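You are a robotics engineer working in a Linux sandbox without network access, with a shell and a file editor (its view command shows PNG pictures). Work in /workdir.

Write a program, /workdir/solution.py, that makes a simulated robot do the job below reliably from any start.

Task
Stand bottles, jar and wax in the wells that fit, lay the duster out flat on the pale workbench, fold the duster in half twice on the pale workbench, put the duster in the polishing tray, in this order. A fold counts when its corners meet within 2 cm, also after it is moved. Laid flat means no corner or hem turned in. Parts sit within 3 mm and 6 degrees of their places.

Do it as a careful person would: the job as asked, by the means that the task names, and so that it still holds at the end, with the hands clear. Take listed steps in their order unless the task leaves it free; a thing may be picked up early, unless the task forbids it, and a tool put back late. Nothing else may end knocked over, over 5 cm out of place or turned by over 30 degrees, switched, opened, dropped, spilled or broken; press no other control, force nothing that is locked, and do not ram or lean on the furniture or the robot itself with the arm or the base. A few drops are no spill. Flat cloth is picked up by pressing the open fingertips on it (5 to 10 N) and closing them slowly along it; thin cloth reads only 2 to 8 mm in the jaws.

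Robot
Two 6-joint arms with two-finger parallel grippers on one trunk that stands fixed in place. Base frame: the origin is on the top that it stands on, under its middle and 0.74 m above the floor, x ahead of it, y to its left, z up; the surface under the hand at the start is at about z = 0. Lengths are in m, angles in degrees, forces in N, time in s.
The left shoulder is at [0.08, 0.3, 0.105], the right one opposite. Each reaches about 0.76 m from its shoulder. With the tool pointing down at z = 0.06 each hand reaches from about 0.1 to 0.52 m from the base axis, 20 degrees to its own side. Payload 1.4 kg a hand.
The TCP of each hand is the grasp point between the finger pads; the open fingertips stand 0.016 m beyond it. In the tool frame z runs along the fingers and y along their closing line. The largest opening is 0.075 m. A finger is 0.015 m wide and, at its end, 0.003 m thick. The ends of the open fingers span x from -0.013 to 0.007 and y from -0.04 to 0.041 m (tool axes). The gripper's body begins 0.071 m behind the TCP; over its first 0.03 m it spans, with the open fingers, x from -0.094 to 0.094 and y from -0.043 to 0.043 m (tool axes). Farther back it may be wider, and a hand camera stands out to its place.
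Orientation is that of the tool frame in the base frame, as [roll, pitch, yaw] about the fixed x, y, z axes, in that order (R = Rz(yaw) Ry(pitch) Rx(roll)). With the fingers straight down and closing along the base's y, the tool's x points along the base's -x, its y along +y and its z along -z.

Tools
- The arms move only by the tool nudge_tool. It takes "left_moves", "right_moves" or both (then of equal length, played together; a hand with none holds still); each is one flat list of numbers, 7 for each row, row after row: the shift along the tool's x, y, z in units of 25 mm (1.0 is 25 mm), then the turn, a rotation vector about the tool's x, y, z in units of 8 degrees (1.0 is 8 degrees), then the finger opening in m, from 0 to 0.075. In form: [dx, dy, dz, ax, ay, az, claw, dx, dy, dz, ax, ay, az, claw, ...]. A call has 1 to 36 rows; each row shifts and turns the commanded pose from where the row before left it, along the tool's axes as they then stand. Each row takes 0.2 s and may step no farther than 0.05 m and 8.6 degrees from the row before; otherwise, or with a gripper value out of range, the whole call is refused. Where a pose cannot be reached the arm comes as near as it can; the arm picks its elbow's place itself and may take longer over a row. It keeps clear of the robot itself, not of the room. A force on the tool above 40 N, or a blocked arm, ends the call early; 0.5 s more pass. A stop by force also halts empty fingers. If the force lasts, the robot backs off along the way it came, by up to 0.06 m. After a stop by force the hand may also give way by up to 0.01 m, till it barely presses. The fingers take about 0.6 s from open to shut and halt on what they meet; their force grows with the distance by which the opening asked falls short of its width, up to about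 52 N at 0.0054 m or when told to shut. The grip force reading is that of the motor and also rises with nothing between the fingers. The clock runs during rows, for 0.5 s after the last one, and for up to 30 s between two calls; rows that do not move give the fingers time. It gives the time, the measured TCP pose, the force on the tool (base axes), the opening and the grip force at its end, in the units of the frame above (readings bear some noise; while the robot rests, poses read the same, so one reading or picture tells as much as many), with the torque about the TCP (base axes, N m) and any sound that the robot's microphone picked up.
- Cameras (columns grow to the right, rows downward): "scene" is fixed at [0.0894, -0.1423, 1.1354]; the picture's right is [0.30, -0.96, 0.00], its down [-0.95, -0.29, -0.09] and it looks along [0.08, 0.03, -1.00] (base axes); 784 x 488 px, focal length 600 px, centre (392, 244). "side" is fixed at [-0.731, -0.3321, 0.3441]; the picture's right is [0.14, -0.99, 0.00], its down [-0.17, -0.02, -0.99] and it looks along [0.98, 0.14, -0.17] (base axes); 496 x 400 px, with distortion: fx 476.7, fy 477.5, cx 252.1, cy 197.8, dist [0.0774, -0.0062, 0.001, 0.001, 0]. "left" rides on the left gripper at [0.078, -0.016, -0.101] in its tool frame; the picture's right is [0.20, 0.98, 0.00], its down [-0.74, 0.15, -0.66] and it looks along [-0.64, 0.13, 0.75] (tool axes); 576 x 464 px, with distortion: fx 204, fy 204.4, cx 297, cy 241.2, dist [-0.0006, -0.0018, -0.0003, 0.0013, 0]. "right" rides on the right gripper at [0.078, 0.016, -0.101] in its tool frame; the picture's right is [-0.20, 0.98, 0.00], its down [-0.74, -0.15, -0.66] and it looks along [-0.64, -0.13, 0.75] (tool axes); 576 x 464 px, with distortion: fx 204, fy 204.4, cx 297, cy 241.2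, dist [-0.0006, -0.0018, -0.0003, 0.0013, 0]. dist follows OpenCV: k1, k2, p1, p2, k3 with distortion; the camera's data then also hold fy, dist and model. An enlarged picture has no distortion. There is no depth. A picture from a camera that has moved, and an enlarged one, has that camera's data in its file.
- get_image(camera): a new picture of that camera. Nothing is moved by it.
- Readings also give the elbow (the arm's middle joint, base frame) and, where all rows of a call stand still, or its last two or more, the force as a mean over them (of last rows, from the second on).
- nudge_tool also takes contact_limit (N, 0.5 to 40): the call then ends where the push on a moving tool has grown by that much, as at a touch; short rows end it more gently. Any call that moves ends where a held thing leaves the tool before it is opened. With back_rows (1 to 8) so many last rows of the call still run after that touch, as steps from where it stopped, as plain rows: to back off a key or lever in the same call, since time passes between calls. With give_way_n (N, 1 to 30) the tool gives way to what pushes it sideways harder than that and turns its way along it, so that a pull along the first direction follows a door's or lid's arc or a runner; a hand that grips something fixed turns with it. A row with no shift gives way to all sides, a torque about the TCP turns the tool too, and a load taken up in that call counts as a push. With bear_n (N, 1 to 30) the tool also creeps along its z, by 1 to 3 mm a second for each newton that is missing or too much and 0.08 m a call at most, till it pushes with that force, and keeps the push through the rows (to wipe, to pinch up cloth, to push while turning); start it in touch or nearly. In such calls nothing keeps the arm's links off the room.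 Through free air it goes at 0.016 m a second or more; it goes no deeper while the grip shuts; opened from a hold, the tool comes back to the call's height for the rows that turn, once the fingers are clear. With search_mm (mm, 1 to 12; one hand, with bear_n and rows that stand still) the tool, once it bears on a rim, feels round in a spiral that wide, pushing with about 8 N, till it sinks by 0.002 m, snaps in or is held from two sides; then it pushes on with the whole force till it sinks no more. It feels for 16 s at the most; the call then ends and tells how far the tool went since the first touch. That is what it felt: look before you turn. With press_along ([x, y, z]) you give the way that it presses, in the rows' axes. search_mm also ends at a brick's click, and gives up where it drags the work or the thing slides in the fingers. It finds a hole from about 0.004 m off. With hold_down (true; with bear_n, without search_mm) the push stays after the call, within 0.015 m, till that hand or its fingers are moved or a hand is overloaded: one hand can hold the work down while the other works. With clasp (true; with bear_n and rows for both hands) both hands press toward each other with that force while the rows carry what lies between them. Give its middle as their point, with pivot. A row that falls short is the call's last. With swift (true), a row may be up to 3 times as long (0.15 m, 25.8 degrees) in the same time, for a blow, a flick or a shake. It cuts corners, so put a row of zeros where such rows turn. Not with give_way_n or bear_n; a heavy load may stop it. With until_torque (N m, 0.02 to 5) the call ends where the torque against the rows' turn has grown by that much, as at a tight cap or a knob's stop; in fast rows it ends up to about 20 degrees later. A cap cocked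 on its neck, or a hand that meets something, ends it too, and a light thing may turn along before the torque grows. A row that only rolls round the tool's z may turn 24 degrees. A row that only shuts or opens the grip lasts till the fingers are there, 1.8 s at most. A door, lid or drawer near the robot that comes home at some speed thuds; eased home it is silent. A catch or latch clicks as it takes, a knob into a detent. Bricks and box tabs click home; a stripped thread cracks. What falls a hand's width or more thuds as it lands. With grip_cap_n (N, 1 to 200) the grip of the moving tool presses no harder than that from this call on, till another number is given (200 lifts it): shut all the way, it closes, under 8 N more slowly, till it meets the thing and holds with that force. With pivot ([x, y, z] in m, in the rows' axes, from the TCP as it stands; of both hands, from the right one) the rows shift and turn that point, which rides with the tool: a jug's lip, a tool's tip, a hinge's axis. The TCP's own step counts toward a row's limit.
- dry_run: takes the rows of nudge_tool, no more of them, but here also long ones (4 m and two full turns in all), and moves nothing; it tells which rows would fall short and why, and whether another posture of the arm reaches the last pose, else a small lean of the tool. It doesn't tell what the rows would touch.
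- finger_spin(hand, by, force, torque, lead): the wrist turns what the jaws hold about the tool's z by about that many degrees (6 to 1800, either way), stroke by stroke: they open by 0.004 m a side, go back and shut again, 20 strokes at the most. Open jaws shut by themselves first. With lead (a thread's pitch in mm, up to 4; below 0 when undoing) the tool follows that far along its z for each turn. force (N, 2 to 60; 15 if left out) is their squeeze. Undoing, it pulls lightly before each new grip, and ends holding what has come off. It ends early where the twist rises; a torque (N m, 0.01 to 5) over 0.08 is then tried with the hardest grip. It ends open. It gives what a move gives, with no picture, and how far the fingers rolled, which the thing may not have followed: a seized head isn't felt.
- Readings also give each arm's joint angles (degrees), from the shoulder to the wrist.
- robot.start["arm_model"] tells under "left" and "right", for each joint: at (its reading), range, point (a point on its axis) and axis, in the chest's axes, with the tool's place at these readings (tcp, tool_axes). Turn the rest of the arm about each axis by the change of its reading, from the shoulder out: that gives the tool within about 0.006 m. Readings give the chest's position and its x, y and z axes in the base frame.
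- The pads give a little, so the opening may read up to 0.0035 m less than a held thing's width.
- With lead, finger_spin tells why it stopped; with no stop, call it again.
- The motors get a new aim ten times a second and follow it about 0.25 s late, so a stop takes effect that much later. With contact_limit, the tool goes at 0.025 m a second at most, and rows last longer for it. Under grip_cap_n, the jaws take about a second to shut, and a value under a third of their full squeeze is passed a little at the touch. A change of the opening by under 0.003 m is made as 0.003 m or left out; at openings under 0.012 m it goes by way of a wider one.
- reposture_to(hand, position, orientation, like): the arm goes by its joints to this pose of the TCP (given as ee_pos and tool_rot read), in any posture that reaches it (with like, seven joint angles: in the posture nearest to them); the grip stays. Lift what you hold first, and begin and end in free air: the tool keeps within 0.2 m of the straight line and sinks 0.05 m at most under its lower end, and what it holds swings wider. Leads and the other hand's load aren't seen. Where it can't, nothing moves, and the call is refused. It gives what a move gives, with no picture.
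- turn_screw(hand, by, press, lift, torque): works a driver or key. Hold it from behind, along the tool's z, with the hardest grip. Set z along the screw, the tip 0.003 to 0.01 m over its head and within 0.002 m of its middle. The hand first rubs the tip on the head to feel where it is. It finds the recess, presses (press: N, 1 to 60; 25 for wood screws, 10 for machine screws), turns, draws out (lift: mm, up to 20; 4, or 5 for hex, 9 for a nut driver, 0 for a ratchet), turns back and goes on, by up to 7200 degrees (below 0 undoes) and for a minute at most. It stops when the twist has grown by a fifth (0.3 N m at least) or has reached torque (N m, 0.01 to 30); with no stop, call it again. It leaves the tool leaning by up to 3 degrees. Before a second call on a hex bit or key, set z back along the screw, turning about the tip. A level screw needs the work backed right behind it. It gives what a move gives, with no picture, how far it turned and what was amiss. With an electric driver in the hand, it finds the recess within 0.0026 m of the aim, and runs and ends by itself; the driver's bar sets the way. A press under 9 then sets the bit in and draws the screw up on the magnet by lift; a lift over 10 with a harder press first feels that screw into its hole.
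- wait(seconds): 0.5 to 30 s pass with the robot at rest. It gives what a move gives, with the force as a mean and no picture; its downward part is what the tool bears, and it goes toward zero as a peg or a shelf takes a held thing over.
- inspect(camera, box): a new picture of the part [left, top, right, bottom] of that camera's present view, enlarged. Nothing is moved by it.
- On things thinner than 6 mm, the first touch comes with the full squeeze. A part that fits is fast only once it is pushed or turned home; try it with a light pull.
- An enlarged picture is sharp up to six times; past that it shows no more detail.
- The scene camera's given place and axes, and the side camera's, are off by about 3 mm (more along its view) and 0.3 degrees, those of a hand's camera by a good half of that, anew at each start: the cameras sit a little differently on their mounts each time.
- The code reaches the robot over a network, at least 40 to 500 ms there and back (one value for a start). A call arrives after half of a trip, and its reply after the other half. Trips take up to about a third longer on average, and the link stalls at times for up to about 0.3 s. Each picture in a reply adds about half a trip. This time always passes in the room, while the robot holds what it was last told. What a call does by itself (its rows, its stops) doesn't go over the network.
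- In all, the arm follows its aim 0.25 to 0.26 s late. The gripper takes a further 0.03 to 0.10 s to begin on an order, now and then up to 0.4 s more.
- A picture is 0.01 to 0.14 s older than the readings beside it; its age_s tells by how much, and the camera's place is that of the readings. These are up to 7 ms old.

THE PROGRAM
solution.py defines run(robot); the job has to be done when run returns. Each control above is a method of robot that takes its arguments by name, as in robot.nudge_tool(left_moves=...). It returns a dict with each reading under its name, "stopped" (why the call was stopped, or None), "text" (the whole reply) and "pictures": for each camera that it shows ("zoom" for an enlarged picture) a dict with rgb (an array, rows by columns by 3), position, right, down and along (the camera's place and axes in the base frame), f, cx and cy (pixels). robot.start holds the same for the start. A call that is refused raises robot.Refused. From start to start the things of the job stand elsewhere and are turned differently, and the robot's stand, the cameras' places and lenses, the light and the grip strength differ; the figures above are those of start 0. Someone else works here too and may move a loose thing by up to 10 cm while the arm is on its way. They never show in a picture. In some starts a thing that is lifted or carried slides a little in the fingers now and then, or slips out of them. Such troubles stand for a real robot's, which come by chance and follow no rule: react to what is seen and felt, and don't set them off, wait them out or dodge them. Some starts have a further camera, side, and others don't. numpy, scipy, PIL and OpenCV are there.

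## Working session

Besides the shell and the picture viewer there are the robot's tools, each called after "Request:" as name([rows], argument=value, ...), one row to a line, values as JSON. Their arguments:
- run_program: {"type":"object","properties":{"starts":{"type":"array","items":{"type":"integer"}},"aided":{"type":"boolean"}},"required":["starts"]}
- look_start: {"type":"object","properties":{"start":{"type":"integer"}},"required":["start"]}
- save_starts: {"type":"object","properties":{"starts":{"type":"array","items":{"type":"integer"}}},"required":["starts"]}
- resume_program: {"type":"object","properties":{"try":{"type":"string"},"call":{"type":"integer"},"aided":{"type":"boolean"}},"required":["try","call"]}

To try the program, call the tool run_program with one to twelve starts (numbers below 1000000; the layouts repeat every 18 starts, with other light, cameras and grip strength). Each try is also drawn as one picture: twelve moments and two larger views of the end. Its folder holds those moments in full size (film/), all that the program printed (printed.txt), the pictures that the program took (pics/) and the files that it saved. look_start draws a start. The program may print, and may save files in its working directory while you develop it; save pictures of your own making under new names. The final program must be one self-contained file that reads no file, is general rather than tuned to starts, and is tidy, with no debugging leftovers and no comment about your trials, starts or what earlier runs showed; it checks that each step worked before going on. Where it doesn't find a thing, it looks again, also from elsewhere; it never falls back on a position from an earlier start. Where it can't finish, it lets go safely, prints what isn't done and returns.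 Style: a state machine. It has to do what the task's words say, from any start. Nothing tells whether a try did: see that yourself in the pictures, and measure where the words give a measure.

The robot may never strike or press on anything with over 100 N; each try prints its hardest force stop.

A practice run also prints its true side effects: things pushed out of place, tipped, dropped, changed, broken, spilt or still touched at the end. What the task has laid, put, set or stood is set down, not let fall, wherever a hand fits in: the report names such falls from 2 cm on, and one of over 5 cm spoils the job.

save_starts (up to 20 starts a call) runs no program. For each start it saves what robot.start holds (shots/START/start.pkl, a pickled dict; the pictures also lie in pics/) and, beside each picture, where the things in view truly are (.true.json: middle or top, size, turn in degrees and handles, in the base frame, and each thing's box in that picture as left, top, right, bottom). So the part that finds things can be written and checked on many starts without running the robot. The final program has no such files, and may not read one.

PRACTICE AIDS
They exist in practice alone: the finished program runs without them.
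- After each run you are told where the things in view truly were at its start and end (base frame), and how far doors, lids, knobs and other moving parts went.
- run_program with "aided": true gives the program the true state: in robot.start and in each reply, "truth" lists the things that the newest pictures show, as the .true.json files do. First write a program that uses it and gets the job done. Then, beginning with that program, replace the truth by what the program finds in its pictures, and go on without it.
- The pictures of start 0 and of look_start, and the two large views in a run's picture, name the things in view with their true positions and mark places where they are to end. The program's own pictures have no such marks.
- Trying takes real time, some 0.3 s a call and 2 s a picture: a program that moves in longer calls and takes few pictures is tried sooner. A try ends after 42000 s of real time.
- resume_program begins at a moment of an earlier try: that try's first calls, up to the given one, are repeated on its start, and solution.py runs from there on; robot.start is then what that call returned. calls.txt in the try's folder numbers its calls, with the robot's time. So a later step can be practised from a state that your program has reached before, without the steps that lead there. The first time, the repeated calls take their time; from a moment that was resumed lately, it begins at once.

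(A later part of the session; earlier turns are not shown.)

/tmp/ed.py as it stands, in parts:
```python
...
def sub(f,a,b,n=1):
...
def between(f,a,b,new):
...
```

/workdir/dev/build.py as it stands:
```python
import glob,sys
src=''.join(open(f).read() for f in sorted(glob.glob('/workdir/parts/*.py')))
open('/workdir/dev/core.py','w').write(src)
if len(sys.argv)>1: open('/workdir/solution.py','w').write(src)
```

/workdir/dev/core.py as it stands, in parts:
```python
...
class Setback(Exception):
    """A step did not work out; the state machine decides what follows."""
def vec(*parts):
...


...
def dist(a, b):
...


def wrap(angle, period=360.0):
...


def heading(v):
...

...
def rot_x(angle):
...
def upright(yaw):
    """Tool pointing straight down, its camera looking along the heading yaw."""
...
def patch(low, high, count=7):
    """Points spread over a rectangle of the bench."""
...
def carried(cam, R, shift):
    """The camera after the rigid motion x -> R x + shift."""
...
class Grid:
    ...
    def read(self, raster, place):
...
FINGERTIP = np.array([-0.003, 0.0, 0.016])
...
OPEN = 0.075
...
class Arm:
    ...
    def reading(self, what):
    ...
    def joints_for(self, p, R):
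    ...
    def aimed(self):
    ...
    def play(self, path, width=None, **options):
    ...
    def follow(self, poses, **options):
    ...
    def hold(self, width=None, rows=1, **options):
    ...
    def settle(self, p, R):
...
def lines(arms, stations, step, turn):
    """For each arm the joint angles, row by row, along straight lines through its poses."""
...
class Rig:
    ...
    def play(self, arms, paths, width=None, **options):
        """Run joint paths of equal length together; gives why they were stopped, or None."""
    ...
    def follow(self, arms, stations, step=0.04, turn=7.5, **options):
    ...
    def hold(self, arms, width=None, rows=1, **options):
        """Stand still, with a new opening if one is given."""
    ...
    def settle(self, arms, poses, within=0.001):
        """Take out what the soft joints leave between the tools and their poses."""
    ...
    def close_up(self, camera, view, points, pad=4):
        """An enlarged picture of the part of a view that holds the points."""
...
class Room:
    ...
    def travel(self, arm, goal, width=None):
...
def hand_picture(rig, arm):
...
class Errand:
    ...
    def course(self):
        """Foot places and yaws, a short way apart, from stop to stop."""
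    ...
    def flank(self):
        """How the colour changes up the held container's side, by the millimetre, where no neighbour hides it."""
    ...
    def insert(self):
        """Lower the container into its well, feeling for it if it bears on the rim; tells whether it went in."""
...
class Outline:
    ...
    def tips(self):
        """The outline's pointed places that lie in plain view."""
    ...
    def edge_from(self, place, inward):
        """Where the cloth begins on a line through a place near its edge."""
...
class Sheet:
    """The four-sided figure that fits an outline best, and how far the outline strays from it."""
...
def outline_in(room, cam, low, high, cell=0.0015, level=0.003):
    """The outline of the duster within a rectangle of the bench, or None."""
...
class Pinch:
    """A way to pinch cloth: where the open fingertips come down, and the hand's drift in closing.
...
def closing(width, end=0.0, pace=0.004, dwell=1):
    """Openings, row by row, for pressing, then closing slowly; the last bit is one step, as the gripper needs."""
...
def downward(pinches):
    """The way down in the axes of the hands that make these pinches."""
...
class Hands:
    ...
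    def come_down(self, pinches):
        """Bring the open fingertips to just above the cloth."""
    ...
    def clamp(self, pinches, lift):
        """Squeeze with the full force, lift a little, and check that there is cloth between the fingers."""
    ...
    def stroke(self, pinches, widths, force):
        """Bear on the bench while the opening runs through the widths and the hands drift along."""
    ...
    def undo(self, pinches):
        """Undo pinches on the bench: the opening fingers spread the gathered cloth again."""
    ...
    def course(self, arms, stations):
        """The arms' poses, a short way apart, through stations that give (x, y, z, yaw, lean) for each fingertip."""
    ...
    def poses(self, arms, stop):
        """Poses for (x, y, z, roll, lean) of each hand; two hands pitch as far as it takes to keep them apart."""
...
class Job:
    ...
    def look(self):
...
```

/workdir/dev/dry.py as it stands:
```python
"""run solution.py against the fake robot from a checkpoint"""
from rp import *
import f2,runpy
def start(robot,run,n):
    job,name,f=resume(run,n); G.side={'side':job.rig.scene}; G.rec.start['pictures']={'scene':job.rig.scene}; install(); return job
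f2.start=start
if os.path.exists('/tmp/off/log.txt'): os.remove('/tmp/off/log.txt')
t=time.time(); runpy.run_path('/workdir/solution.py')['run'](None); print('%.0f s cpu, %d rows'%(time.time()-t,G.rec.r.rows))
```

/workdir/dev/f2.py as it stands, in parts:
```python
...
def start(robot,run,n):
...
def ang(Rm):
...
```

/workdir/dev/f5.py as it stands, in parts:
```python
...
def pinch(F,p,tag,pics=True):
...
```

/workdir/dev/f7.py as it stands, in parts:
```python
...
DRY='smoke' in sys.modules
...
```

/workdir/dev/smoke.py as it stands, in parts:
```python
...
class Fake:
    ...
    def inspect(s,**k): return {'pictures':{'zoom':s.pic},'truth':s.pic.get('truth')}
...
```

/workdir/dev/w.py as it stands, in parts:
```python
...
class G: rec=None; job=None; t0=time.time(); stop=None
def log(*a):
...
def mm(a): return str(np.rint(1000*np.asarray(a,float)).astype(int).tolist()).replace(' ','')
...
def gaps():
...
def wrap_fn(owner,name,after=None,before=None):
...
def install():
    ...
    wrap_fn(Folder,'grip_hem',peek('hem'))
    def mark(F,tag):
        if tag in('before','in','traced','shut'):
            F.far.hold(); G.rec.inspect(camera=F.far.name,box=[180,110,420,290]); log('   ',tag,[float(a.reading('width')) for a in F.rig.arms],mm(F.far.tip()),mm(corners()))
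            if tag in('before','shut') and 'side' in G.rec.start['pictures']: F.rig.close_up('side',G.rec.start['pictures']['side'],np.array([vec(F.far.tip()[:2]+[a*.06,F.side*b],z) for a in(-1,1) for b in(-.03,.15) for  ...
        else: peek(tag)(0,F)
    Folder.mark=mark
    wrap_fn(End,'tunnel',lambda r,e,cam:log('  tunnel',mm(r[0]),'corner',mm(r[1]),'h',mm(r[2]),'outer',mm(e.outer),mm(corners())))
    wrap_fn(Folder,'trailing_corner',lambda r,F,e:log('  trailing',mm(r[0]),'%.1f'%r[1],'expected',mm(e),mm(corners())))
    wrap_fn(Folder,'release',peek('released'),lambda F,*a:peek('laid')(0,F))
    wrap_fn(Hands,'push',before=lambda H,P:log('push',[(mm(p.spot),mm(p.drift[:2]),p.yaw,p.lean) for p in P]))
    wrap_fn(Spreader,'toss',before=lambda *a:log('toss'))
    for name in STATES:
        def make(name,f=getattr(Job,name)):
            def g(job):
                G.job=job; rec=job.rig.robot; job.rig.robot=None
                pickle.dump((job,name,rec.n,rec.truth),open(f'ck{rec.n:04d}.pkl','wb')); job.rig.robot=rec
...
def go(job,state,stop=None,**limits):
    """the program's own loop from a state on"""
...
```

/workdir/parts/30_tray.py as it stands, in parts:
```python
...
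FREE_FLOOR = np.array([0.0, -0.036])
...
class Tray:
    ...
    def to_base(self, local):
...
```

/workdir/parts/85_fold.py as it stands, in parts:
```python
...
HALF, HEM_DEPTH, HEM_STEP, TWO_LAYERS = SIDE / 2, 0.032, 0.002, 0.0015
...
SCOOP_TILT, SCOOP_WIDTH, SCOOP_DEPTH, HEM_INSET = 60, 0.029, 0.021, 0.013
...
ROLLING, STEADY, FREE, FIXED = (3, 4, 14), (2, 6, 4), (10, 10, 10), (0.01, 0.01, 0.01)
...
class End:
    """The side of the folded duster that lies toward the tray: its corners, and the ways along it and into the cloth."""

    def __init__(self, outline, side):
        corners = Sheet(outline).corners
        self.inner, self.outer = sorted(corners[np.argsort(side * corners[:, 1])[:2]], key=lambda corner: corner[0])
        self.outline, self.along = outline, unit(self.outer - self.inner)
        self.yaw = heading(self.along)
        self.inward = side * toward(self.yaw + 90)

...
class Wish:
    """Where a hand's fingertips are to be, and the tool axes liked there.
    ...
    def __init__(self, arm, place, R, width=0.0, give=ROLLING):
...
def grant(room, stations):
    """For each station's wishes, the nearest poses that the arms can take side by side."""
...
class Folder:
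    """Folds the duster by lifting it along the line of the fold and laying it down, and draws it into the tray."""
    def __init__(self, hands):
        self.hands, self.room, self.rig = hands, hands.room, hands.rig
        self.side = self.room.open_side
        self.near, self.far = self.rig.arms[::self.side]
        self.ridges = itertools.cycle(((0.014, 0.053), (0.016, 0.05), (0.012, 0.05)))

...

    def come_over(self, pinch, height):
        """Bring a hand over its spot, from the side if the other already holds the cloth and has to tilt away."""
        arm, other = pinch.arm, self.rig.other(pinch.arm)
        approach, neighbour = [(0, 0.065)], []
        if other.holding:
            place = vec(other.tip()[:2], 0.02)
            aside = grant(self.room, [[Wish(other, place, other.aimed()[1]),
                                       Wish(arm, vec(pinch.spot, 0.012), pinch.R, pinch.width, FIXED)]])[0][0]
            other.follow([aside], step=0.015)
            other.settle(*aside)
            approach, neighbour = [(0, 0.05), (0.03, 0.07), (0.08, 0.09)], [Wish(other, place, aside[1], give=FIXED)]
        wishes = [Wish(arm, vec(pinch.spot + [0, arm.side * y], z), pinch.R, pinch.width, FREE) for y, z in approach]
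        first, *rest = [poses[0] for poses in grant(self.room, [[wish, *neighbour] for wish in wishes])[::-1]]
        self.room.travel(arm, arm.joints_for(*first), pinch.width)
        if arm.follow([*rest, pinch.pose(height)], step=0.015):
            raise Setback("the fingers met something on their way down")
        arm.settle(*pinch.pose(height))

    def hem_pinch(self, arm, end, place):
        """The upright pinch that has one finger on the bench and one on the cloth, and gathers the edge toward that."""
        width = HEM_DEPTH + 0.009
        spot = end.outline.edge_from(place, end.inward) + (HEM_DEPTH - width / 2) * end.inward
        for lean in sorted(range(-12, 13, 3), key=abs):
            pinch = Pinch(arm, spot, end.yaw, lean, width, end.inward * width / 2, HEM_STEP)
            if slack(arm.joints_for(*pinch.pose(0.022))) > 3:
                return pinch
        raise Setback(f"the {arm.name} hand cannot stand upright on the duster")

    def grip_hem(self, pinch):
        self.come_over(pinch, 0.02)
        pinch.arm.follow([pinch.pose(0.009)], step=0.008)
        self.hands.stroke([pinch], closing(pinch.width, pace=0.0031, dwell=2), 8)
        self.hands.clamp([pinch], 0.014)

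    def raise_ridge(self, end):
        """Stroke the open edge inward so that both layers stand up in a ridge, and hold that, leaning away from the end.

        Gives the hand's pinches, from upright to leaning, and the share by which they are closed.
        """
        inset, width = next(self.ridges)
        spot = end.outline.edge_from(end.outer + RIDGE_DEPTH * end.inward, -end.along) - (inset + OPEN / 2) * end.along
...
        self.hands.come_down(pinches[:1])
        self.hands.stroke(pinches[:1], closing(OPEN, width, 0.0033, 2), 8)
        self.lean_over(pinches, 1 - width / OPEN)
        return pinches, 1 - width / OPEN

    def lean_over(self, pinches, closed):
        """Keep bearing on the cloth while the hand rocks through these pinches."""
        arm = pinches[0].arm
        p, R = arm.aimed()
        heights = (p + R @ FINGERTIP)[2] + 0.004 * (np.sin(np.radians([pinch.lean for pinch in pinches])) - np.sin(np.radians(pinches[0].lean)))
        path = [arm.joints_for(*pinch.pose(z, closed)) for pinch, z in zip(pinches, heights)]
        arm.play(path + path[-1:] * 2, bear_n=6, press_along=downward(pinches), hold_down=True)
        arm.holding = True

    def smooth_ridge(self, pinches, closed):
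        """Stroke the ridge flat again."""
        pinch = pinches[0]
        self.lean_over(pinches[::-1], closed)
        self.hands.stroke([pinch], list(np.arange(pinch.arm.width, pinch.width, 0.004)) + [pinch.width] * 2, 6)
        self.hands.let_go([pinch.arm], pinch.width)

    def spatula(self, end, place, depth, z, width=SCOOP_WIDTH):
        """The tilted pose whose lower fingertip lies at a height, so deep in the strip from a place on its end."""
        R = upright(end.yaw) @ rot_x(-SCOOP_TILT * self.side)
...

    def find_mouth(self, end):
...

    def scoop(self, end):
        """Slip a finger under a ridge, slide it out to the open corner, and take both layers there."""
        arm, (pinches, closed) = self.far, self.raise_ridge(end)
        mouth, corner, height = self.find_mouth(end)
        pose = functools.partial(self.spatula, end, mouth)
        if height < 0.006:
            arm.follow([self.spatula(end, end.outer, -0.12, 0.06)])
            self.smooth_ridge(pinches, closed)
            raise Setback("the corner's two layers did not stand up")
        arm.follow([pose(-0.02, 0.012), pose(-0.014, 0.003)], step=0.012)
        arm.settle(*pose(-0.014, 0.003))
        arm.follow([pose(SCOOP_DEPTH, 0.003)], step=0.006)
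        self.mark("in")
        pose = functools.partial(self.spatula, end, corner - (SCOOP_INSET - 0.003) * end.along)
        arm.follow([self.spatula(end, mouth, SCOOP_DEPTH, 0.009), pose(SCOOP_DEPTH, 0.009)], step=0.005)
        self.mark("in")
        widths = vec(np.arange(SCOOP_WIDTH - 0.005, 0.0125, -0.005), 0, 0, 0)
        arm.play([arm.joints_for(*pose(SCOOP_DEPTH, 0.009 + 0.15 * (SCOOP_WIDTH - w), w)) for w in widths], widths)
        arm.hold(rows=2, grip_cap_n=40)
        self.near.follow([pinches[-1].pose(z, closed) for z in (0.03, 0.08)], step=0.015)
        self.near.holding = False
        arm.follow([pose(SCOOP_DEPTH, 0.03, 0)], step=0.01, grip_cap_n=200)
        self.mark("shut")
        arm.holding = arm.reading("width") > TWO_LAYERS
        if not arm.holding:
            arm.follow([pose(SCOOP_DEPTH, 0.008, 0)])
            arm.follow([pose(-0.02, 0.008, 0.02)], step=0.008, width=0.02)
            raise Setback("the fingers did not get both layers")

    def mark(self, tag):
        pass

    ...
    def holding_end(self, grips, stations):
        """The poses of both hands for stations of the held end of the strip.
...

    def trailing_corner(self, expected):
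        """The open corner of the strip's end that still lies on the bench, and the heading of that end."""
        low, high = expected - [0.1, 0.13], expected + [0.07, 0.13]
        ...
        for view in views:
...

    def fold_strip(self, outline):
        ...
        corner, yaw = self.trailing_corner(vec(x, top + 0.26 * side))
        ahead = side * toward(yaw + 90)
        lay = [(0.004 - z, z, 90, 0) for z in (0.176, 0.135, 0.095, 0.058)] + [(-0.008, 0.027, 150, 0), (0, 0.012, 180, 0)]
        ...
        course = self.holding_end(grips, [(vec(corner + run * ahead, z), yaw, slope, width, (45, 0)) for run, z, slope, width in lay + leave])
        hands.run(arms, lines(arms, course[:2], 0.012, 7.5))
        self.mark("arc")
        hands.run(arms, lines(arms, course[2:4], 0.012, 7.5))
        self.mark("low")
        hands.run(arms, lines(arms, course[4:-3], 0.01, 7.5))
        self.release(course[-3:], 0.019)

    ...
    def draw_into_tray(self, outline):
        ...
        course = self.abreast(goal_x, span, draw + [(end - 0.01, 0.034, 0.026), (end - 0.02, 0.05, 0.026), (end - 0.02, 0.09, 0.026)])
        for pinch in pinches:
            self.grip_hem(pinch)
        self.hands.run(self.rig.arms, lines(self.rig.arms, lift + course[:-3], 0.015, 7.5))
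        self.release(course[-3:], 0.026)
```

```bash
cd /workdir; cat > /tmp/e1.py <<'EOF'
from ed import *
f='85_fold.py'
sub(f,"RIDGE_DEPTH, RIDGE_LEAN, SCOOP_INSET = 0.067, 44, 0.01","RIDGE_DEPTH, RIDGE_LEAN, SCOOP_INSET, JAMMED = 0.067, 44, 0.006, 0.005")
between(f,"    def __init__(self, outline, side):","        self.outline, self.along",'''    def __init__(self, outline, side, corners=None):
        corners = Sheet(outline).corners if corners is None else np.array(corners)
        self.inner, self.outer = sorted(corners[np.argsort(side * corners[:, 1])[:2]], key=lambda corner: corner[0])
''')
between(f,"    def come_over(self","    def hem_pinch",'''    def come_over(self, pinch):
        """Bring a hand over its spot, from the side if the other already holds the cloth and has to tilt away."""
        arm, other = pinch.arm, self.rig.other(pinch.arm)
        approach, neighbour = [(0, 0.065)], []
        if other.holding:
            place = vec(other.tip()[:2], 0.02)
            aside = grant(self.room, [[Wish(other, place, other.aimed()[1]),
                                       Wish(arm, vec(pinch.spot, 0.012), pinch.R, pinch.width, FIXED)]])[0][0]
            other.follow([aside], step=0.015)
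            other.settle(*aside)
            approach, neighbour = [(0, 0.05), (0.03, 0.07), (0.08, 0.09)], [Wish(other, place, aside[1], give=FIXED)]
        wishes = [Wish(arm, vec(pinch.spot + [0, arm.side * y], z), pinch.R, pinch.width, FREE) for y, z in approach]
        first, *rest = [poses[0] for poses in grant(self.room, [[wish, *neighbour] for wish in wishes])[::-1]]
        self.room.travel(arm, arm.joints_for(*first), pinch.width)
        if rest and arm.follow(rest, step=0.015):
            raise Setback(f"the {arm.name} hand met something on its way")

''')
between(f,"    def grip_hem(self","    def raise_ridge",'''    def grip_hem(self, pinch):
        arm = pinch.arm
        if arm.follow([pinch.pose(0.02)], step=0.015):
            raise Setback("the fingers met something on their way down")
        arm.settle(*pinch.pose(0.02))
        arm.follow([pinch.pose(0.009)], step=0.008)
        self.hands.stroke([pinch], closing(pinch.width, pace=0.0031, dwell=2), 8)
        self.hands.clamp([pinch], 0.014)
        if arm.reading("width") > JAMMED:
            self.hands.undo([pinch])
            raise Setback("the hem rolled up in the fingers")

''')
between(f,"    def raise_ridge","    def spatula",'''    def raise_ridge(self, end):
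        """Stroke the open edge inward so that both layers stand up in a ridge, and hold that, leaning away from the end."""
        inset, width = next(self.ridges)
        spot = end.outline.edge_from(end.outer + RIDGE_DEPTH * end.inward, -end.along) - (inset + OPEN / 2) * end.along
        pinches = [Pinch(self.near, spot, end.yaw - 90 * self.side, lean, OPEN, -OPEN / 2 * end.along) for lean in np.linspace(0, RIDGE_LEAN, 9)]
        self.hands.come_down(pinches[:1])
        self.hands.stroke(pinches[:1], closing(OPEN, width, 0.0033, 2), 8)
        self.pin([(pinch, width) for pinch in pinches])
        return pinches[-1]

    def pin(self, steps):
        """Keep bearing on the cloth while a hand goes through these pinches and openings, and afterwards."""
        (pinches, widths), arm = zip(*steps, *steps[-1:] * 2), steps[0][0].arm
        (p, R), rock = arm.aimed(), 0.004 * np.sin(np.radians([pinch.lean for pinch in pinches]))
        heights = (p + R @ FINGERTIP)[2] + rock - rock[0]
        path = [arm.joints_for(*pinch.pose(z, 1 - width / OPEN)) for pinch, z, width in zip(pinches, heights, widths)]
        arm.play(path, widths, bear_n=6, press_along=downward(pinches), hold_down=True)
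        arm.holding = True

    def smooth_ridge(self, pinch):
        self.pin([(pinch, width) for width in np.linspace(pinch.arm.width, OPEN, 8)])

    def unpin(self, pinch):
        pinch.arm.follow([pinch.pose(z) for z in (0.03, 0.08)], step=0.015)
        pinch.arm.holding = False

''')
between(f,"    def scoop(self","    def mark(self",'''    def scoop(self, end):
        """Slip a finger under a ridge, smooth that again, slide the finger out to the open corner, and take both layers there."""
        arm, ridge = self.far, self.raise_ridge(end)
        mouth, corner, height = self.find_mouth(end)
        if height < 0.007:
            self.smooth_ridge(ridge)
            self.unpin(ridge)
            raise Setback("the corner's two layers did not stand up")
        pose = functools.partial(self.spatula, end, mouth)
        arm.follow([pose(-0.02, 0.012), pose(-0.014, 0.003)], step=0.012)
        arm.settle(*pose(-0.014, 0.003))
        arm.follow([pose(SCOOP_DEPTH, 0.003)], step=0.006)
        self.smooth_ridge(ridge)
        pose = functools.partial(self.spatula, end, corner + ((end.outer - corner) @ end.along - SCOOP_INSET - 0.006) * end.along)
        arm.follow([pose(SCOOP_DEPTH, 0.006)], step=0.004)
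        self.mark("in")
        widths = vec(np.arange(SCOOP_WIDTH - 0.005, 0.0125, -0.005), 0, 0, 0)
        arm.play([arm.joints_for(*pose(SCOOP_DEPTH, 0.006 + 0.15 * (SCOOP_WIDTH - w), w)) for w in widths], widths)
        arm.hold(rows=2, grip_cap_n=40)
        self.unpin(ridge)
        arm.follow([pose(SCOOP_DEPTH, 0.022, 0)], step=0.01, grip_cap_n=200)
        self.mark("shut")
        arm.holding = arm.reading("width") > TWO_LAYERS
        if not arm.holding:
            arm.follow([pose(SCOOP_DEPTH, 0.008, 0)])
            arm.follow([pose(-0.02, 0.008, 0.02)], step=0.008, width=0.02)
            raise Setback("the fingers did not get both layers")

''')
between(f,"    def trailing_corner","        ahead = side",'''    def lying_corner(self, expected, inward, views):
        """A corner of the strip that opens toward a heading, the heading of the strip's end there, and the outline that shows it.

        A view is an arm, for its hand camera, or None for the scene camera.
        """
        low, high = expected - [0.1, 0.13], expected + [0.08, 0.13]
        for arm in views:
            cam = hand_picture(self.rig, arm) if arm else self.rig.close_up("scene", self.rig.scene, patch(low, high))
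            outline = outline_in(self.room, cam, low, high)
            for tip in outline.tips() if outline else ():
                if dist(tip.place, expected) < 0.05 and abs(wrap(tip.inward - inward)) < 25:
                    flanks = [outline.rim[(tip.index + way * np.arange(5, 55)) % len(outline.rim)] for way in (1, -1)]
                    edge = min(flanks, key=lambda flank: flank[:, 0].std())
                    return tip.place, wrap(heading(np.linalg.svd(edge - edge.mean(0))[2][1]), 180), outline
        return expected, 0.0, None

    def take_end(self, end):
        """Take the strip's end by both corners; gives that end as it then lies, and where on it the hands hold."""
        self.scoop(end)
        self.come_over(self.hem_pinch(self.near, end, end.inner + HEM_INSET * end.along))
        inner, _, outline = self.lying_corner(end.inner, end.yaw + 45 * self.side, (self.near, None))
        if outline is None:
            raise Setback("the strip's closed corner is not to be seen")
        depth = SCOOP_DEPTH + 0.002
        end = End(outline, self.side, [inner, self.far.tip()[:2] + SCOOP_INSET * end.along - depth * end.inward])
        hem = self.hem_pinch(self.near, end, inner + HEM_INSET * end.along)
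        self.grip_hem(hem)
        return end, {self.far: (SCOOP_INSET, depth), self.near: ((end.outer - hem.end) @ end.along + 0.003, HEM_DEPTH)}

    def fold_strip(self, outline):
        """The second fold: draw one end of the strip up toward the tray, and lay it back on the other end."""
        hands, arms, side = self.hands, self.rig.arms, self.side
        end, grips = self.take_end(End(outline, side))
        (x, y), top = end.outer, -0.19 * side
        lift = self.holding_end(grips, [(vec(x, y + (top - y) * share, z), end.yaw * (1 - share), slope, 0, rolls) for share, z, slope, rolls in (
            (0.02, 0.04, 15, (0, -55)), (0.2, 0.08, 30, (10, -45)), (0.5, 0.13, 40, (20, -35)), (0.8, 0.165, 50, (30, -20)), (1, 0.18, 55, (40, -10)))])
        hands.run(arms, lines(arms, lift + lift[-1:] * 2, 0.015, 7.5))
        self.mark("raised")
        corner, yaw, _ = self.lying_corner(vec(x, top + 0.26 * side), -135 * side, (None, self.far))
''')
sub(f,'''        hands.run(arms, lines(arms, course[:2], 0.012, 7.5))
        self.mark("arc")
        hands.run(arms, lines(arms, course[2:4], 0.012, 7.5))
        self.mark("low")
        hands.run(arms, lines(arms, course[4:-3], 0.01, 7.5))
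''','''        hands.run(arms, lines(arms, course[:-3], 0.011, 7.5))
''')
sub(f,'''        for pinch in pinches:
            self.grip_hem(pinch)
''','''        for pinch in pinches:
            self.come_over(pinch)
            self.grip_hem(pinch)
''')
sub(f,"((0.014, 0.053), (0.016, 0.05), (0.012, 0.05))","((0.014, 0.053), (0.016, 0.05), (0.012, 0.051))")
s=open('/workdir/dev/w.py').read()
s=s.replace("""wrap_fn(Folder,'trailing_corner',lambda r,F,e:log('  trailing',""","""wrap_fn(Folder,'lying_corner',lambda r,F,e,*a:log('  lying',r[2] is not None,""")
open('/workdir/dev/w.py','w').write(s)
EOF
dev/py /tmp/e1.py; python3 dev/build.py
cat > solution.py <<'EOF'
import sys; sys.path.insert(0,'/workdir/dev')
import f2,os
from f7 import *
def run(robot):
    job=f2.start(robot,'085_start9',330); job.folder.__init__(job.hands); F=job.folder
    if DRY:
        G.rec.r.pic=carried(G.rec.r.pic,np.eye(3),vec(-0.005,0.153,0)); End.tunnel=lambda e,cam:(e.outer-0.05*e.along,e.outer,0.012); core.hand_picture=lambda rig,arm: G.rec.r.pic
        Folder.lying_corner=lambda F,e,*a,o=job.look():(e,0,o)
        return F.fold_strip(job.look())
    go(job,'fold_again',fold_again=5,park_tray=0,spread_duster=0)
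EOF
dev/py dev/dry.py 2>&1 | tail -5
```

```text
5 s cpu, 356 rows
```

Request:
resume_program(try="085_start9", call=330, aided=true)

```text
start 9: the program ran to its end; ended at 894 s after 149 calls; force stops 0; side effects: none; picture: runs/117_start9/film.png
truly, at the start (base frame, m): polishing tray middle [0.243, -0.012, 0.014], turned 29.0 degrees; shellac bottle middle [0.284, 0.028, 0.054], turned 29.0 degrees; oil bottle middle [0.244, -0.119, 0.046], turned 29.0 degrees; pumice jar middle [0.323, -0.065, 0.034], turned 29.0 degrees; wax stick middle [0.201, -0.029, 0.044], turned 29.0 degrees; duster middle [0.294, 0.571, 0.017], its own corners [[0.241, 0.458, 0.001], [0.215, 0.587, 0.001], [0.411, 0.645, 0.001], [0.406, 0.59, 0.001]], 27% lying open; pale workbench top [0.16, 0.345, 0.0], turned -90.0 degrees; polishing tray top [0.26, -0.043, 0.006], turned 29.0 degrees
truly, at the end (base frame, m): polishing tray middle [0.241, -0.008, 0.014], turned 27.0 degrees; shellac bottle middle [0.111, 0.056, 0.054], turned 17.0 degrees; oil bottle middle [0.16, 0.081, 0.046], turned 28.0 degrees; pumice jar middle [0.214, 0.11, 0.034], turned 30.0 degrees; wax stick middle [0.266, 0.138, 0.044], turned 38.0 degrees; duster middle [0.259, -0.049, 0.009], its own corners [[0.376, -0.091, 0.007], [0.353, -0.083, 0.017], [0.375, -0.082, 0.01], [0.372, -0.092, 0.008]], 26% lying open; pale workbench top [0.16, 0.345, 0.0], turned -90.0 degrees; polishing tray top [0.257, -0.04, 0.006], turned 27.0 degrees
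```

```bash
cd /workdir; cut -c1-200 runs/117_start9/log.txt; python3 dev/mv.py 117_start9 'v*right*,v*left*,v*side*,o*' 7 0.5
```

```text
330 == fold_again t=629 wall 4 cpu 0
333 see [[374,205,1],[373,-152,1],[374,-155,4],[374,199,6]] 0.51 top 0.006 share 0.50 [177,354,175,354] stray 3 whole 1 [357, 360, 7, 4, 351, 354]
333 push [('[291,25]', '[-9,152]', -90, 0)]
340 == fold_again t=652 wall 52 cpu 1
342 see [[372,349,1],[367,-4,1],[368,-7,5],[372,343,6]] 0.52 top 0.006 share 0.49 [175,349,176,352] stray 3 whole 1 [353, 356, 7, 5, 347, 350]
351   tunnel [315,-12] corner [362,-12] h 13 outer [372,-4] [[373,344,1],[354,-8,1],[359,-10,3],[373,339,5]]
359     in [0.0749, 0.0288] [361,16,18] [[373,340,1],[361,-10,19],[367,-13,27],[373,335,6]]
365     shut [0.0749, 0.0022] [360,8,20] [[374,339,1],[359,-12,32],[365,-17,36],[374,333,6]]
372   lying True [197,-18] -0.1 expected [197,-4] [[374,338,1],[359,-12,33],[365,-17,37],[374,332,6]]
381   hem [0.0019, 0.0022] ['[213,13,9]', '[356,9,21]'] [[366,331,1],[355,-12,34],[360,-16,38],[366,325,6]] [344, 349, 7, 7, 338, 342]
383   raised [0.0019, 0.0022] ['[212,-170,148]', '[357,-176,160]'] [[385,65,1],[352,-182,185],[356,-182,190],[385,58,6]] [309, 312, 8, 6, 301, 303]
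384   lying True [387,65] -1.7 expected [366,70] [[385,65,1],[352,-182,185],[356,-182,190],[385,58,6]]
386   laid [0.0019, 0.0022] ['[233,38,8]', '[376,41,17]'] [[381,80,1],[375,39,41],[380,40,45],[382,74,6]] [57, 59, 7, 6, 49, 51]
388   released [0.0192, 0.0186] ['[231,98,50]', '[382,101,56]'] [[382,95,1],[372,87,13],[380,99,3],[382,90,2]] [17, 4, 5, 17, 15, 9]
388 == bring_tray t=738 wall 395 cpu 6
392 see [[382,95,1],[372,87,13],[380,99,3],[382,90,2]] 0.26 top 0.019 share 0.25 [176,178,174,173] stray 4 whole 1 [17, 4, 5, 17, 15, 9]
392 push [('[290,18]', '[24,80]', 0, 0)]
400 == bring_tray t=761 wall 440 cpu 7
402 see [[401,170,1],[391,162,13],[399,175,3],[401,165,2]] 0.27 top 0.018 share 0.25 [175,179,175,173] stray 4 whole 1 [17, 5, 5, 18, 15, 10]
432 slid [283,-150] 91 front 0.563
432 == stow_duster t=805 wall 481 cpu 9
434 see [[401,170,1],[391,162,13],[399,175,3],[401,165,2]] 0.27 top 0.018 share 0.25 [175,179,175,173] stray 4 whole 1 [17, 5, 5, 18, 15, 10]
439    ! stopped in row 28 (left hand): the held thing left the tool; the commanded pose is now the measured one
443   hem [0.0026, 0.024] ['[368,31,10]', '[513,-220,299]'] [[399,182,1],[394,162,12],[397,185,3],[399,176,2]] [23, 4, 6, 24, 17, 9]
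451    ! stopped in row 22 (right hand): the held thing left the tool; the commanded pose is now the measured one
452    ! stopped in row 10 (right hand): the held thing left the tool; the commanded pose is now the measured one
456   hem [0.0026, 0.0022] ['[363,33,20]', '[237,45,6]'] [[404,174,1],[397,155,12],[401,177,3],[403,168,2]] [23, 4, 6, 24, 17, 9]
458   laid [0.0026, 0.0022] ['[380,-215,25]', '[254,-216,20]'] [[413,-69,7],[395,-88,17],[404,-67,9],[412,-73,8]] [28, 9, 4, 24, 24, 10]
460   released [0.0262, 0.0262] ['[383,-237,86]', '[252,-236,84]'] [[414,-69,7],[395,-87,17],[405,-66,9],[412,-73,8]] [28, 9, 4, 24, 23, 9]
460 == return_tray t=863 wall 732 cpu 15
463 wells ['[1,0]', '[0,0]', '[-1,0]', '[1,0]'] [283,-150] 91
464 see [[414,-69,7],[395,-87,17],[405,-66,9],[412,-73,8]] 0.25 top 0.032 share 0.24 [181,168,171,178] stray 8 whole 1 [28, 9, 4, 24, 23, 9]
476 slid [245,-6] 27 front 0.563
476 == return_tray t=891 wall 811 cpu 17
477 wells ['[0,0]', '[0,1]', '[0,1]', '[0,-1]'] [245,-7] 27
479 see [[376,-91,7],[353,-83,17],[375,-82,10],[372,-92,8]] 0.26 top 0.031 share 0.24 [169,171,179,180] stray 8 whole 1 [26, 9, 4, 23, 22, 10]
479 end
20
```

View /workdir/view/m.png

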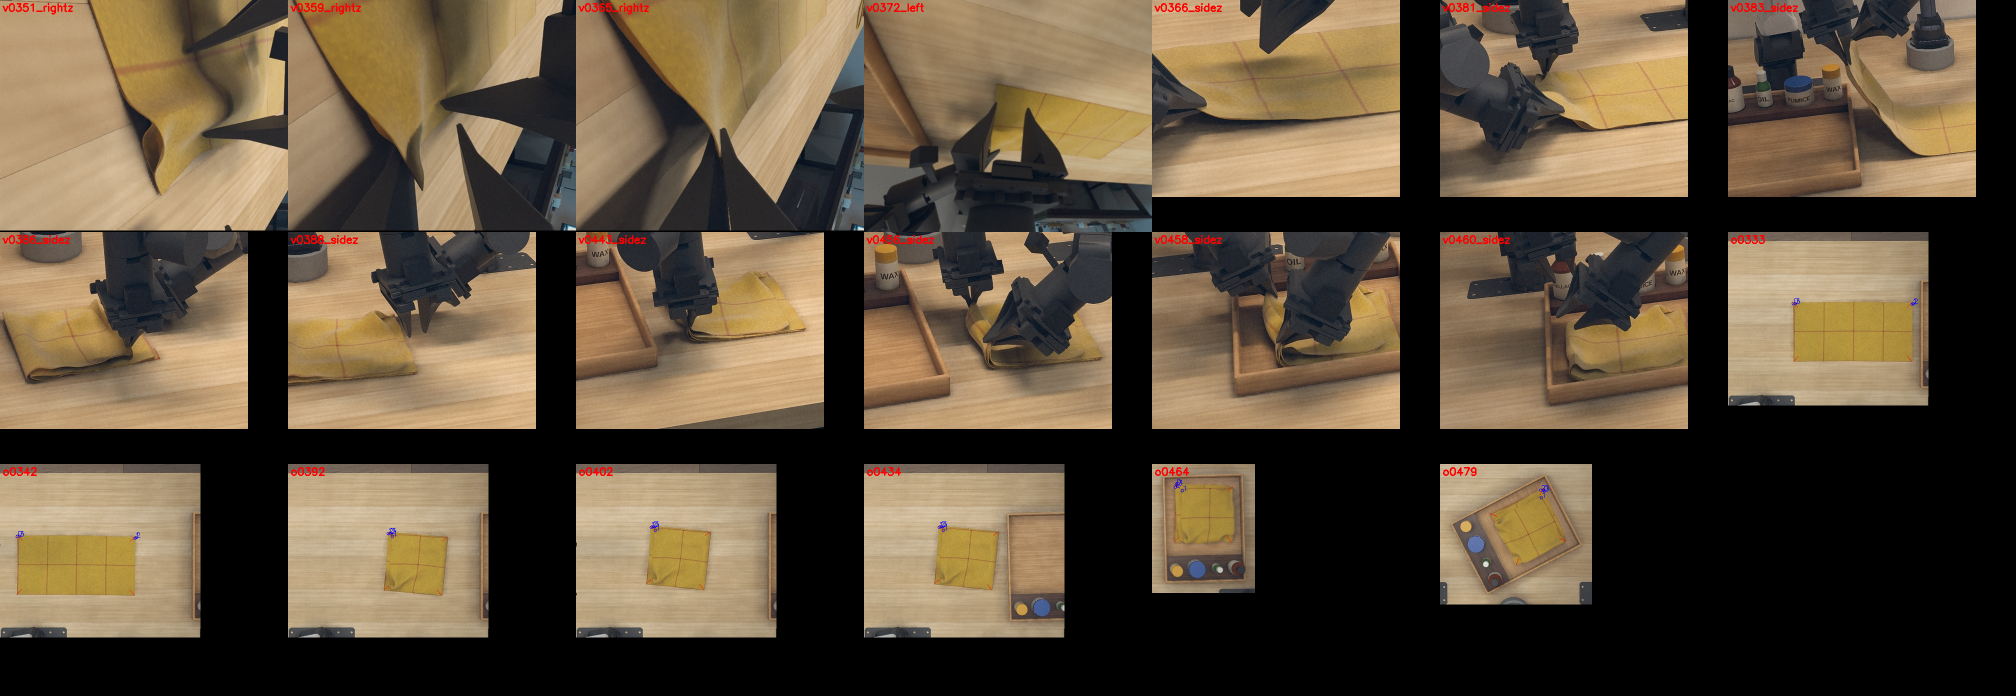

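```bash
cd /workdir; grep -n "FREE_FLOOR\|TRAY_INNER\|RIM_TOP\|^FLOOR" parts/30_tray.py | head; cat > dev/f12.py <<'EOF'
from f7 import *
def view(F,tag,hand=True):
    arm=F.far
    if hand: G.rec.inspect(camera=arm.name,box=[170,90,430,330])
    log('   ',tag,[float(a.reading('width')) for a in F.rig.arms],mm(arm.tip()),mm(corners()),gaps())
    F.rig.close_up('side',G.side['side'],np.array([vec(arm.tip()[:2]+[a,b],z) for a in(-.11,.11) for b in(-.04,.2) for z in(0,.08)]))
def face_grip(F,o,W=0.04,D=0.024):
    arm=F.far; end=End(o,F.side); mid=o.edge_from((end.inner+end.outer)/2,end.inward)
    pinches=[Pinch(F.near,mid+0.075*end.inward,end.yaw-90*F.side,lean,OPEN) for lean in np.linspace(0,RIDGE_LEAN,5)]
    pin=pinches[-1]; F.hands.come_down([pin]); F.pin([(pin,OPEN)]*6)
    pose=functools.partial(F.spatula,end,mid,width=W)
    F.room.travel(arm,arm.joints_for(*pose(-0.035,0.035)),W)
    arm.follow([pose(-0.02,0.012),pose(-0.014,0.003)],step=0.012); arm.settle(*pose(-0.014,0.003)); view(F,'before')
    down=(pose(0,0)[1].T@-UP).tolist()
    arm.play([arm.joints_for(*pose(d,0.002)) for d in vec([-0.014]*5,np.linspace(-0.014,0.008,6))],bear_n=3,press_along=down); view(F,'half')
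    z=arm.tip()[2]-0.5*W*np.sin(np.radians(60)); z=(arm.aimed()[0]-pose(0.008,0)[0])[2]
    arm.play([arm.joints_for(*pose(d,z)) for d in np.linspace(0.008,D,6)],bear_n=3,press_along=down); view(F,'in')
    widths=vec(np.arange(W-0.006,0.0125,-0.006),0,0,0)
    arm.play([arm.joints_for(*pose(D,0.004+0.15*(W-w),width=w)) for w in widths],widths); arm.hold(rows=2,grip_cap_n=40); F.unpin(pin)
    arm.follow([pose(D,0.022,width=0)],step=0.01,grip_cap_n=200); view(F,'shut'); arm.holding=True
    return end,mid
def drag(F,end,mid):
    arm=F.far; s=F.side; gx,gy=F.room.tray.to_base(vec(FREE_FLOOR,0))[:2]*[1,s]; y0=mid[1]*s; stop=gy-0.075
    st=[(mid[0],y0,0.045,-55,end.yaw,0),(gx,-0.08,0.065,-45,0,0),(gx,gy+0.12,0.075,-35,0,0),(gx,gy+0.03,0.07,-15,0,0),(gx,stop+0.03,0.055,0,0,0),(gx,stop+0.008,0.035,10,0,0),(gx,stop,0.02,10,0,0),(gx,stop-0.008,0.026,10,0,0.026),(gx,stop-0.018,0.045,10,0,0.026),(gx,stop-0.018,0.09,10,0,0.026)]
    c=grant(F.room,[[Wish(arm,vec(x,y*s,z),upright(yaw)@rot_x(s*roll),w,(2,6,10))] for x,y,z,roll,yaw,w in st]); log([ang(k[0][1]) for k in c])
    for a,b,tag in((0,2,'lifted'),(2,3,'rim'),(3,4,'over'),(4,7,'laid')):
        F.hands.run([arm],lines([arm],c[a:b],0.015,7.5)); view(F,tag,False)
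    paths=lines([arm],c[7:],0.006,7.5); arm.play(paths[0],np.minimum(0.013+0.01*np.arange(len(paths[0])),0.026)); arm.holding=False; view(F,'released',False)
EOF
cat > solution.py <<'EOF'
import sys; sys.path.insert(0,'/workdir/dev')
import f2,os
from f12 import *
def run(robot):
    job=f2.start(robot,'117_start9',400); job.folder.__init__(job.hands); F=job.folder
    o=job.look(); end,mid=face_grip(F,o); drag(F,end,mid)
    if not DRY: go(job,'return_tray',return_tray=1,park_tray=0)
EOF
dev/py dev/dry.py 2>&1 | tail -5; cut -c1-400 /tmp/off/log.txt | grep yaw
```

```text
4:FLOOR, RACK_TOP, RIM_TOP, RACK_FRONT = 0.006, 0.0203, 0.028, 0.08
5:TRAY_HALF, TRAY_INNER = np.array([0.12, 0.16]), np.array([0.1132, 0.1532])
6:FREE_FLOOR = np.array([0.0, -0.036])
149:            return (abs(on_level(points, eye_local, RIM_TOP)[:, :2]) < TRAY_INNER - 0.003).all(1)
167:                z = RACK_TOP if out < TRAY_INNER[axis] else 0.026
168:                model.add(straight(axis, sign * TRAY_INNER[axis], z, ends, count), normal, 0, 1)
0 s cpu, 132 rows
422 ['yaw  -6 roll  55 lean   0', 'yaw   0 roll  45 lean   0', 'yaw   0 roll  35 lean   0', 'yaw   0 roll  14 lean   0', 'yaw   0 roll   0 lean   0', 'yaw   0 roll -10 lean   0', 'yaw   0 roll -10 lean   0', 'yaw   0 roll -10 lean   0', 'yaw   0 roll -10 lean   0', 'yaw   0 roll -10 lean   0']
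```

Request:
resume_program(try="117_start9", call=400, aided=true)

```text
start 9: the program ran to its end; ended at 813 s after 39 calls; force stops 0; side effects: none; picture: runs/118_start9/film.png
truly, at the start (base frame, m): polishing tray middle [0.243, -0.012, 0.014], turned 29.0 degrees; shellac bottle middle [0.284, 0.028, 0.054], turned 29.0 degrees; oil bottle middle [0.244, -0.119, 0.046], turned 29.0 degrees; pumice jar middle [0.323, -0.065, 0.034], turned 29.0 degrees; wax stick middle [0.201, -0.029, 0.044], turned 29.0 degrees; duster middle [0.294, 0.571, 0.017], its own corners [[0.241, 0.458, 0.001], [0.215, 0.587, 0.001], [0.411, 0.645, 0.001], [0.406, 0.59, 0.001]], 27% lying open; pale workbench top [0.16, 0.345, 0.0], turned -90.0 degrees; polishing tray top [0.26, -0.043, 0.006], turned 29.0 degrees
truly, at the end (base frame, m): polishing tray middle [0.279, -0.295, 0.014], turned 90.0 degrees; shellac bottle middle [0.162, -0.38, 0.054], turned 61.0 degrees; oil bottle middle [0.162, -0.325, 0.046], turned 78.0 degrees; pumice jar middle [0.162, -0.265, 0.034], turned 86.0 degrees; wax stick middle [0.162, -0.205, 0.044], turned 97.0 degrees; duster middle [0.31, -0.317, 0.011], its own corners [[0.383, -0.222, 0.007], [0.381, -0.239, 0.018], [0.382, -0.219, 0.009], [0.383, -0.226, 0.008]], 24% lying open; pale workbench top [0.16, 0.345, 0.0], turned -90.0 degrees; polishing tray top [0.315, -0.295, 0.006], turned 90.0 degrees
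```

```bash
cd /workdir; cut -c1-200 runs/118_start9/log.txt; python3 dev/mv.py 118_start9 'v*right*,v*left*,v*side*,o*' 7 0.5
```

```text
402 see [[401,170,1],[391,162,13],[399,175,3],[401,165,2]] 0.27 top 0.018 share 0.25 [175,179,175,173] stray 4 whole 1 [17, 5, 5, 18, 15, 10]
412     before [0.0749, 0.0397] [299,1,20] [[401,167,1],[391,158,13],[399,171,3],[401,161,2]] [18, 4, 6, 18, 15, 10]
415     half [0.0749, 0.0394] [303,23,17] [[401,167,1],[391,158,13],[399,171,3],[401,161,2]] [18, 4, 6, 18, 15, 10]
418     in [0.0749, 0.0394] [305,39,17] [[402,166,1],[392,158,13],[399,170,3],[401,161,2]] [17, 5, 5, 17, 14, 9]
424     shut [0.0749, 0.0026] [302,30,18] [[402,165,1],[394,151,12],[400,168,3],[402,159,2]] [19, 4, 6, 20, 15, 9]
425 ['yaw  -6 roll  55 lean   0', 'yaw   0 roll  45 lean   0', 'yaw   0 roll  35 lean   0', 'yaw   0 roll  14 lean   0', 'yaw   0 roll   0 lean   0', 'yaw   0 roll -10 lean   0', 'yaw   0 roll -10 lea
426     lifted [0.0749, 0.0026] [319,-79,63] [[400,47,1],[394,30,12],[398,50,3],[400,41,2]] [21, 4, 6, 22, 16, 9]
428     rim [0.0749, 0.0026] [320,-172,74] [[397,-54,1],[391,-70,12],[395,-51,3],[397,-60,2]] [20, 4, 6, 21, 15, 9]
430     over [0.0749, 0.0026] [319,-260,68] [[389,-126,1],[384,-135,19],[388,-124,1],[390,-131,3]] [20, 2, 5, 21, 17, 7]
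432     laid [0.0749, 0.0026] [315,-365,20] [[383,-222,7],[381,-239,18],[382,-219,9],[383,-225,8]] [20, 3, 3, 21, 17, 6]
434     released [0.0749, 0.0256] [319,-385,86] [[383,-222,7],[381,-239,18],[382,-219,9],[383,-226,8]] [20, 3, 4, 21, 16, 7]
435 == return_tray t=806 wall 617 cpu 1
438 wells ['[1,1]', '[0,0]', '[-1,1]', '[0,0]'] [283,-293] 90
439 see [[383,-222,7],[381,-239,18],[382,-219,9],[383,-226,8]] 0.24 top 0.046 share 0.24 [164,165,176,181] stray 9 whole 1 [20, 3, 4, 21, 16, 7]
439 limit park_tray
439 end
15
```

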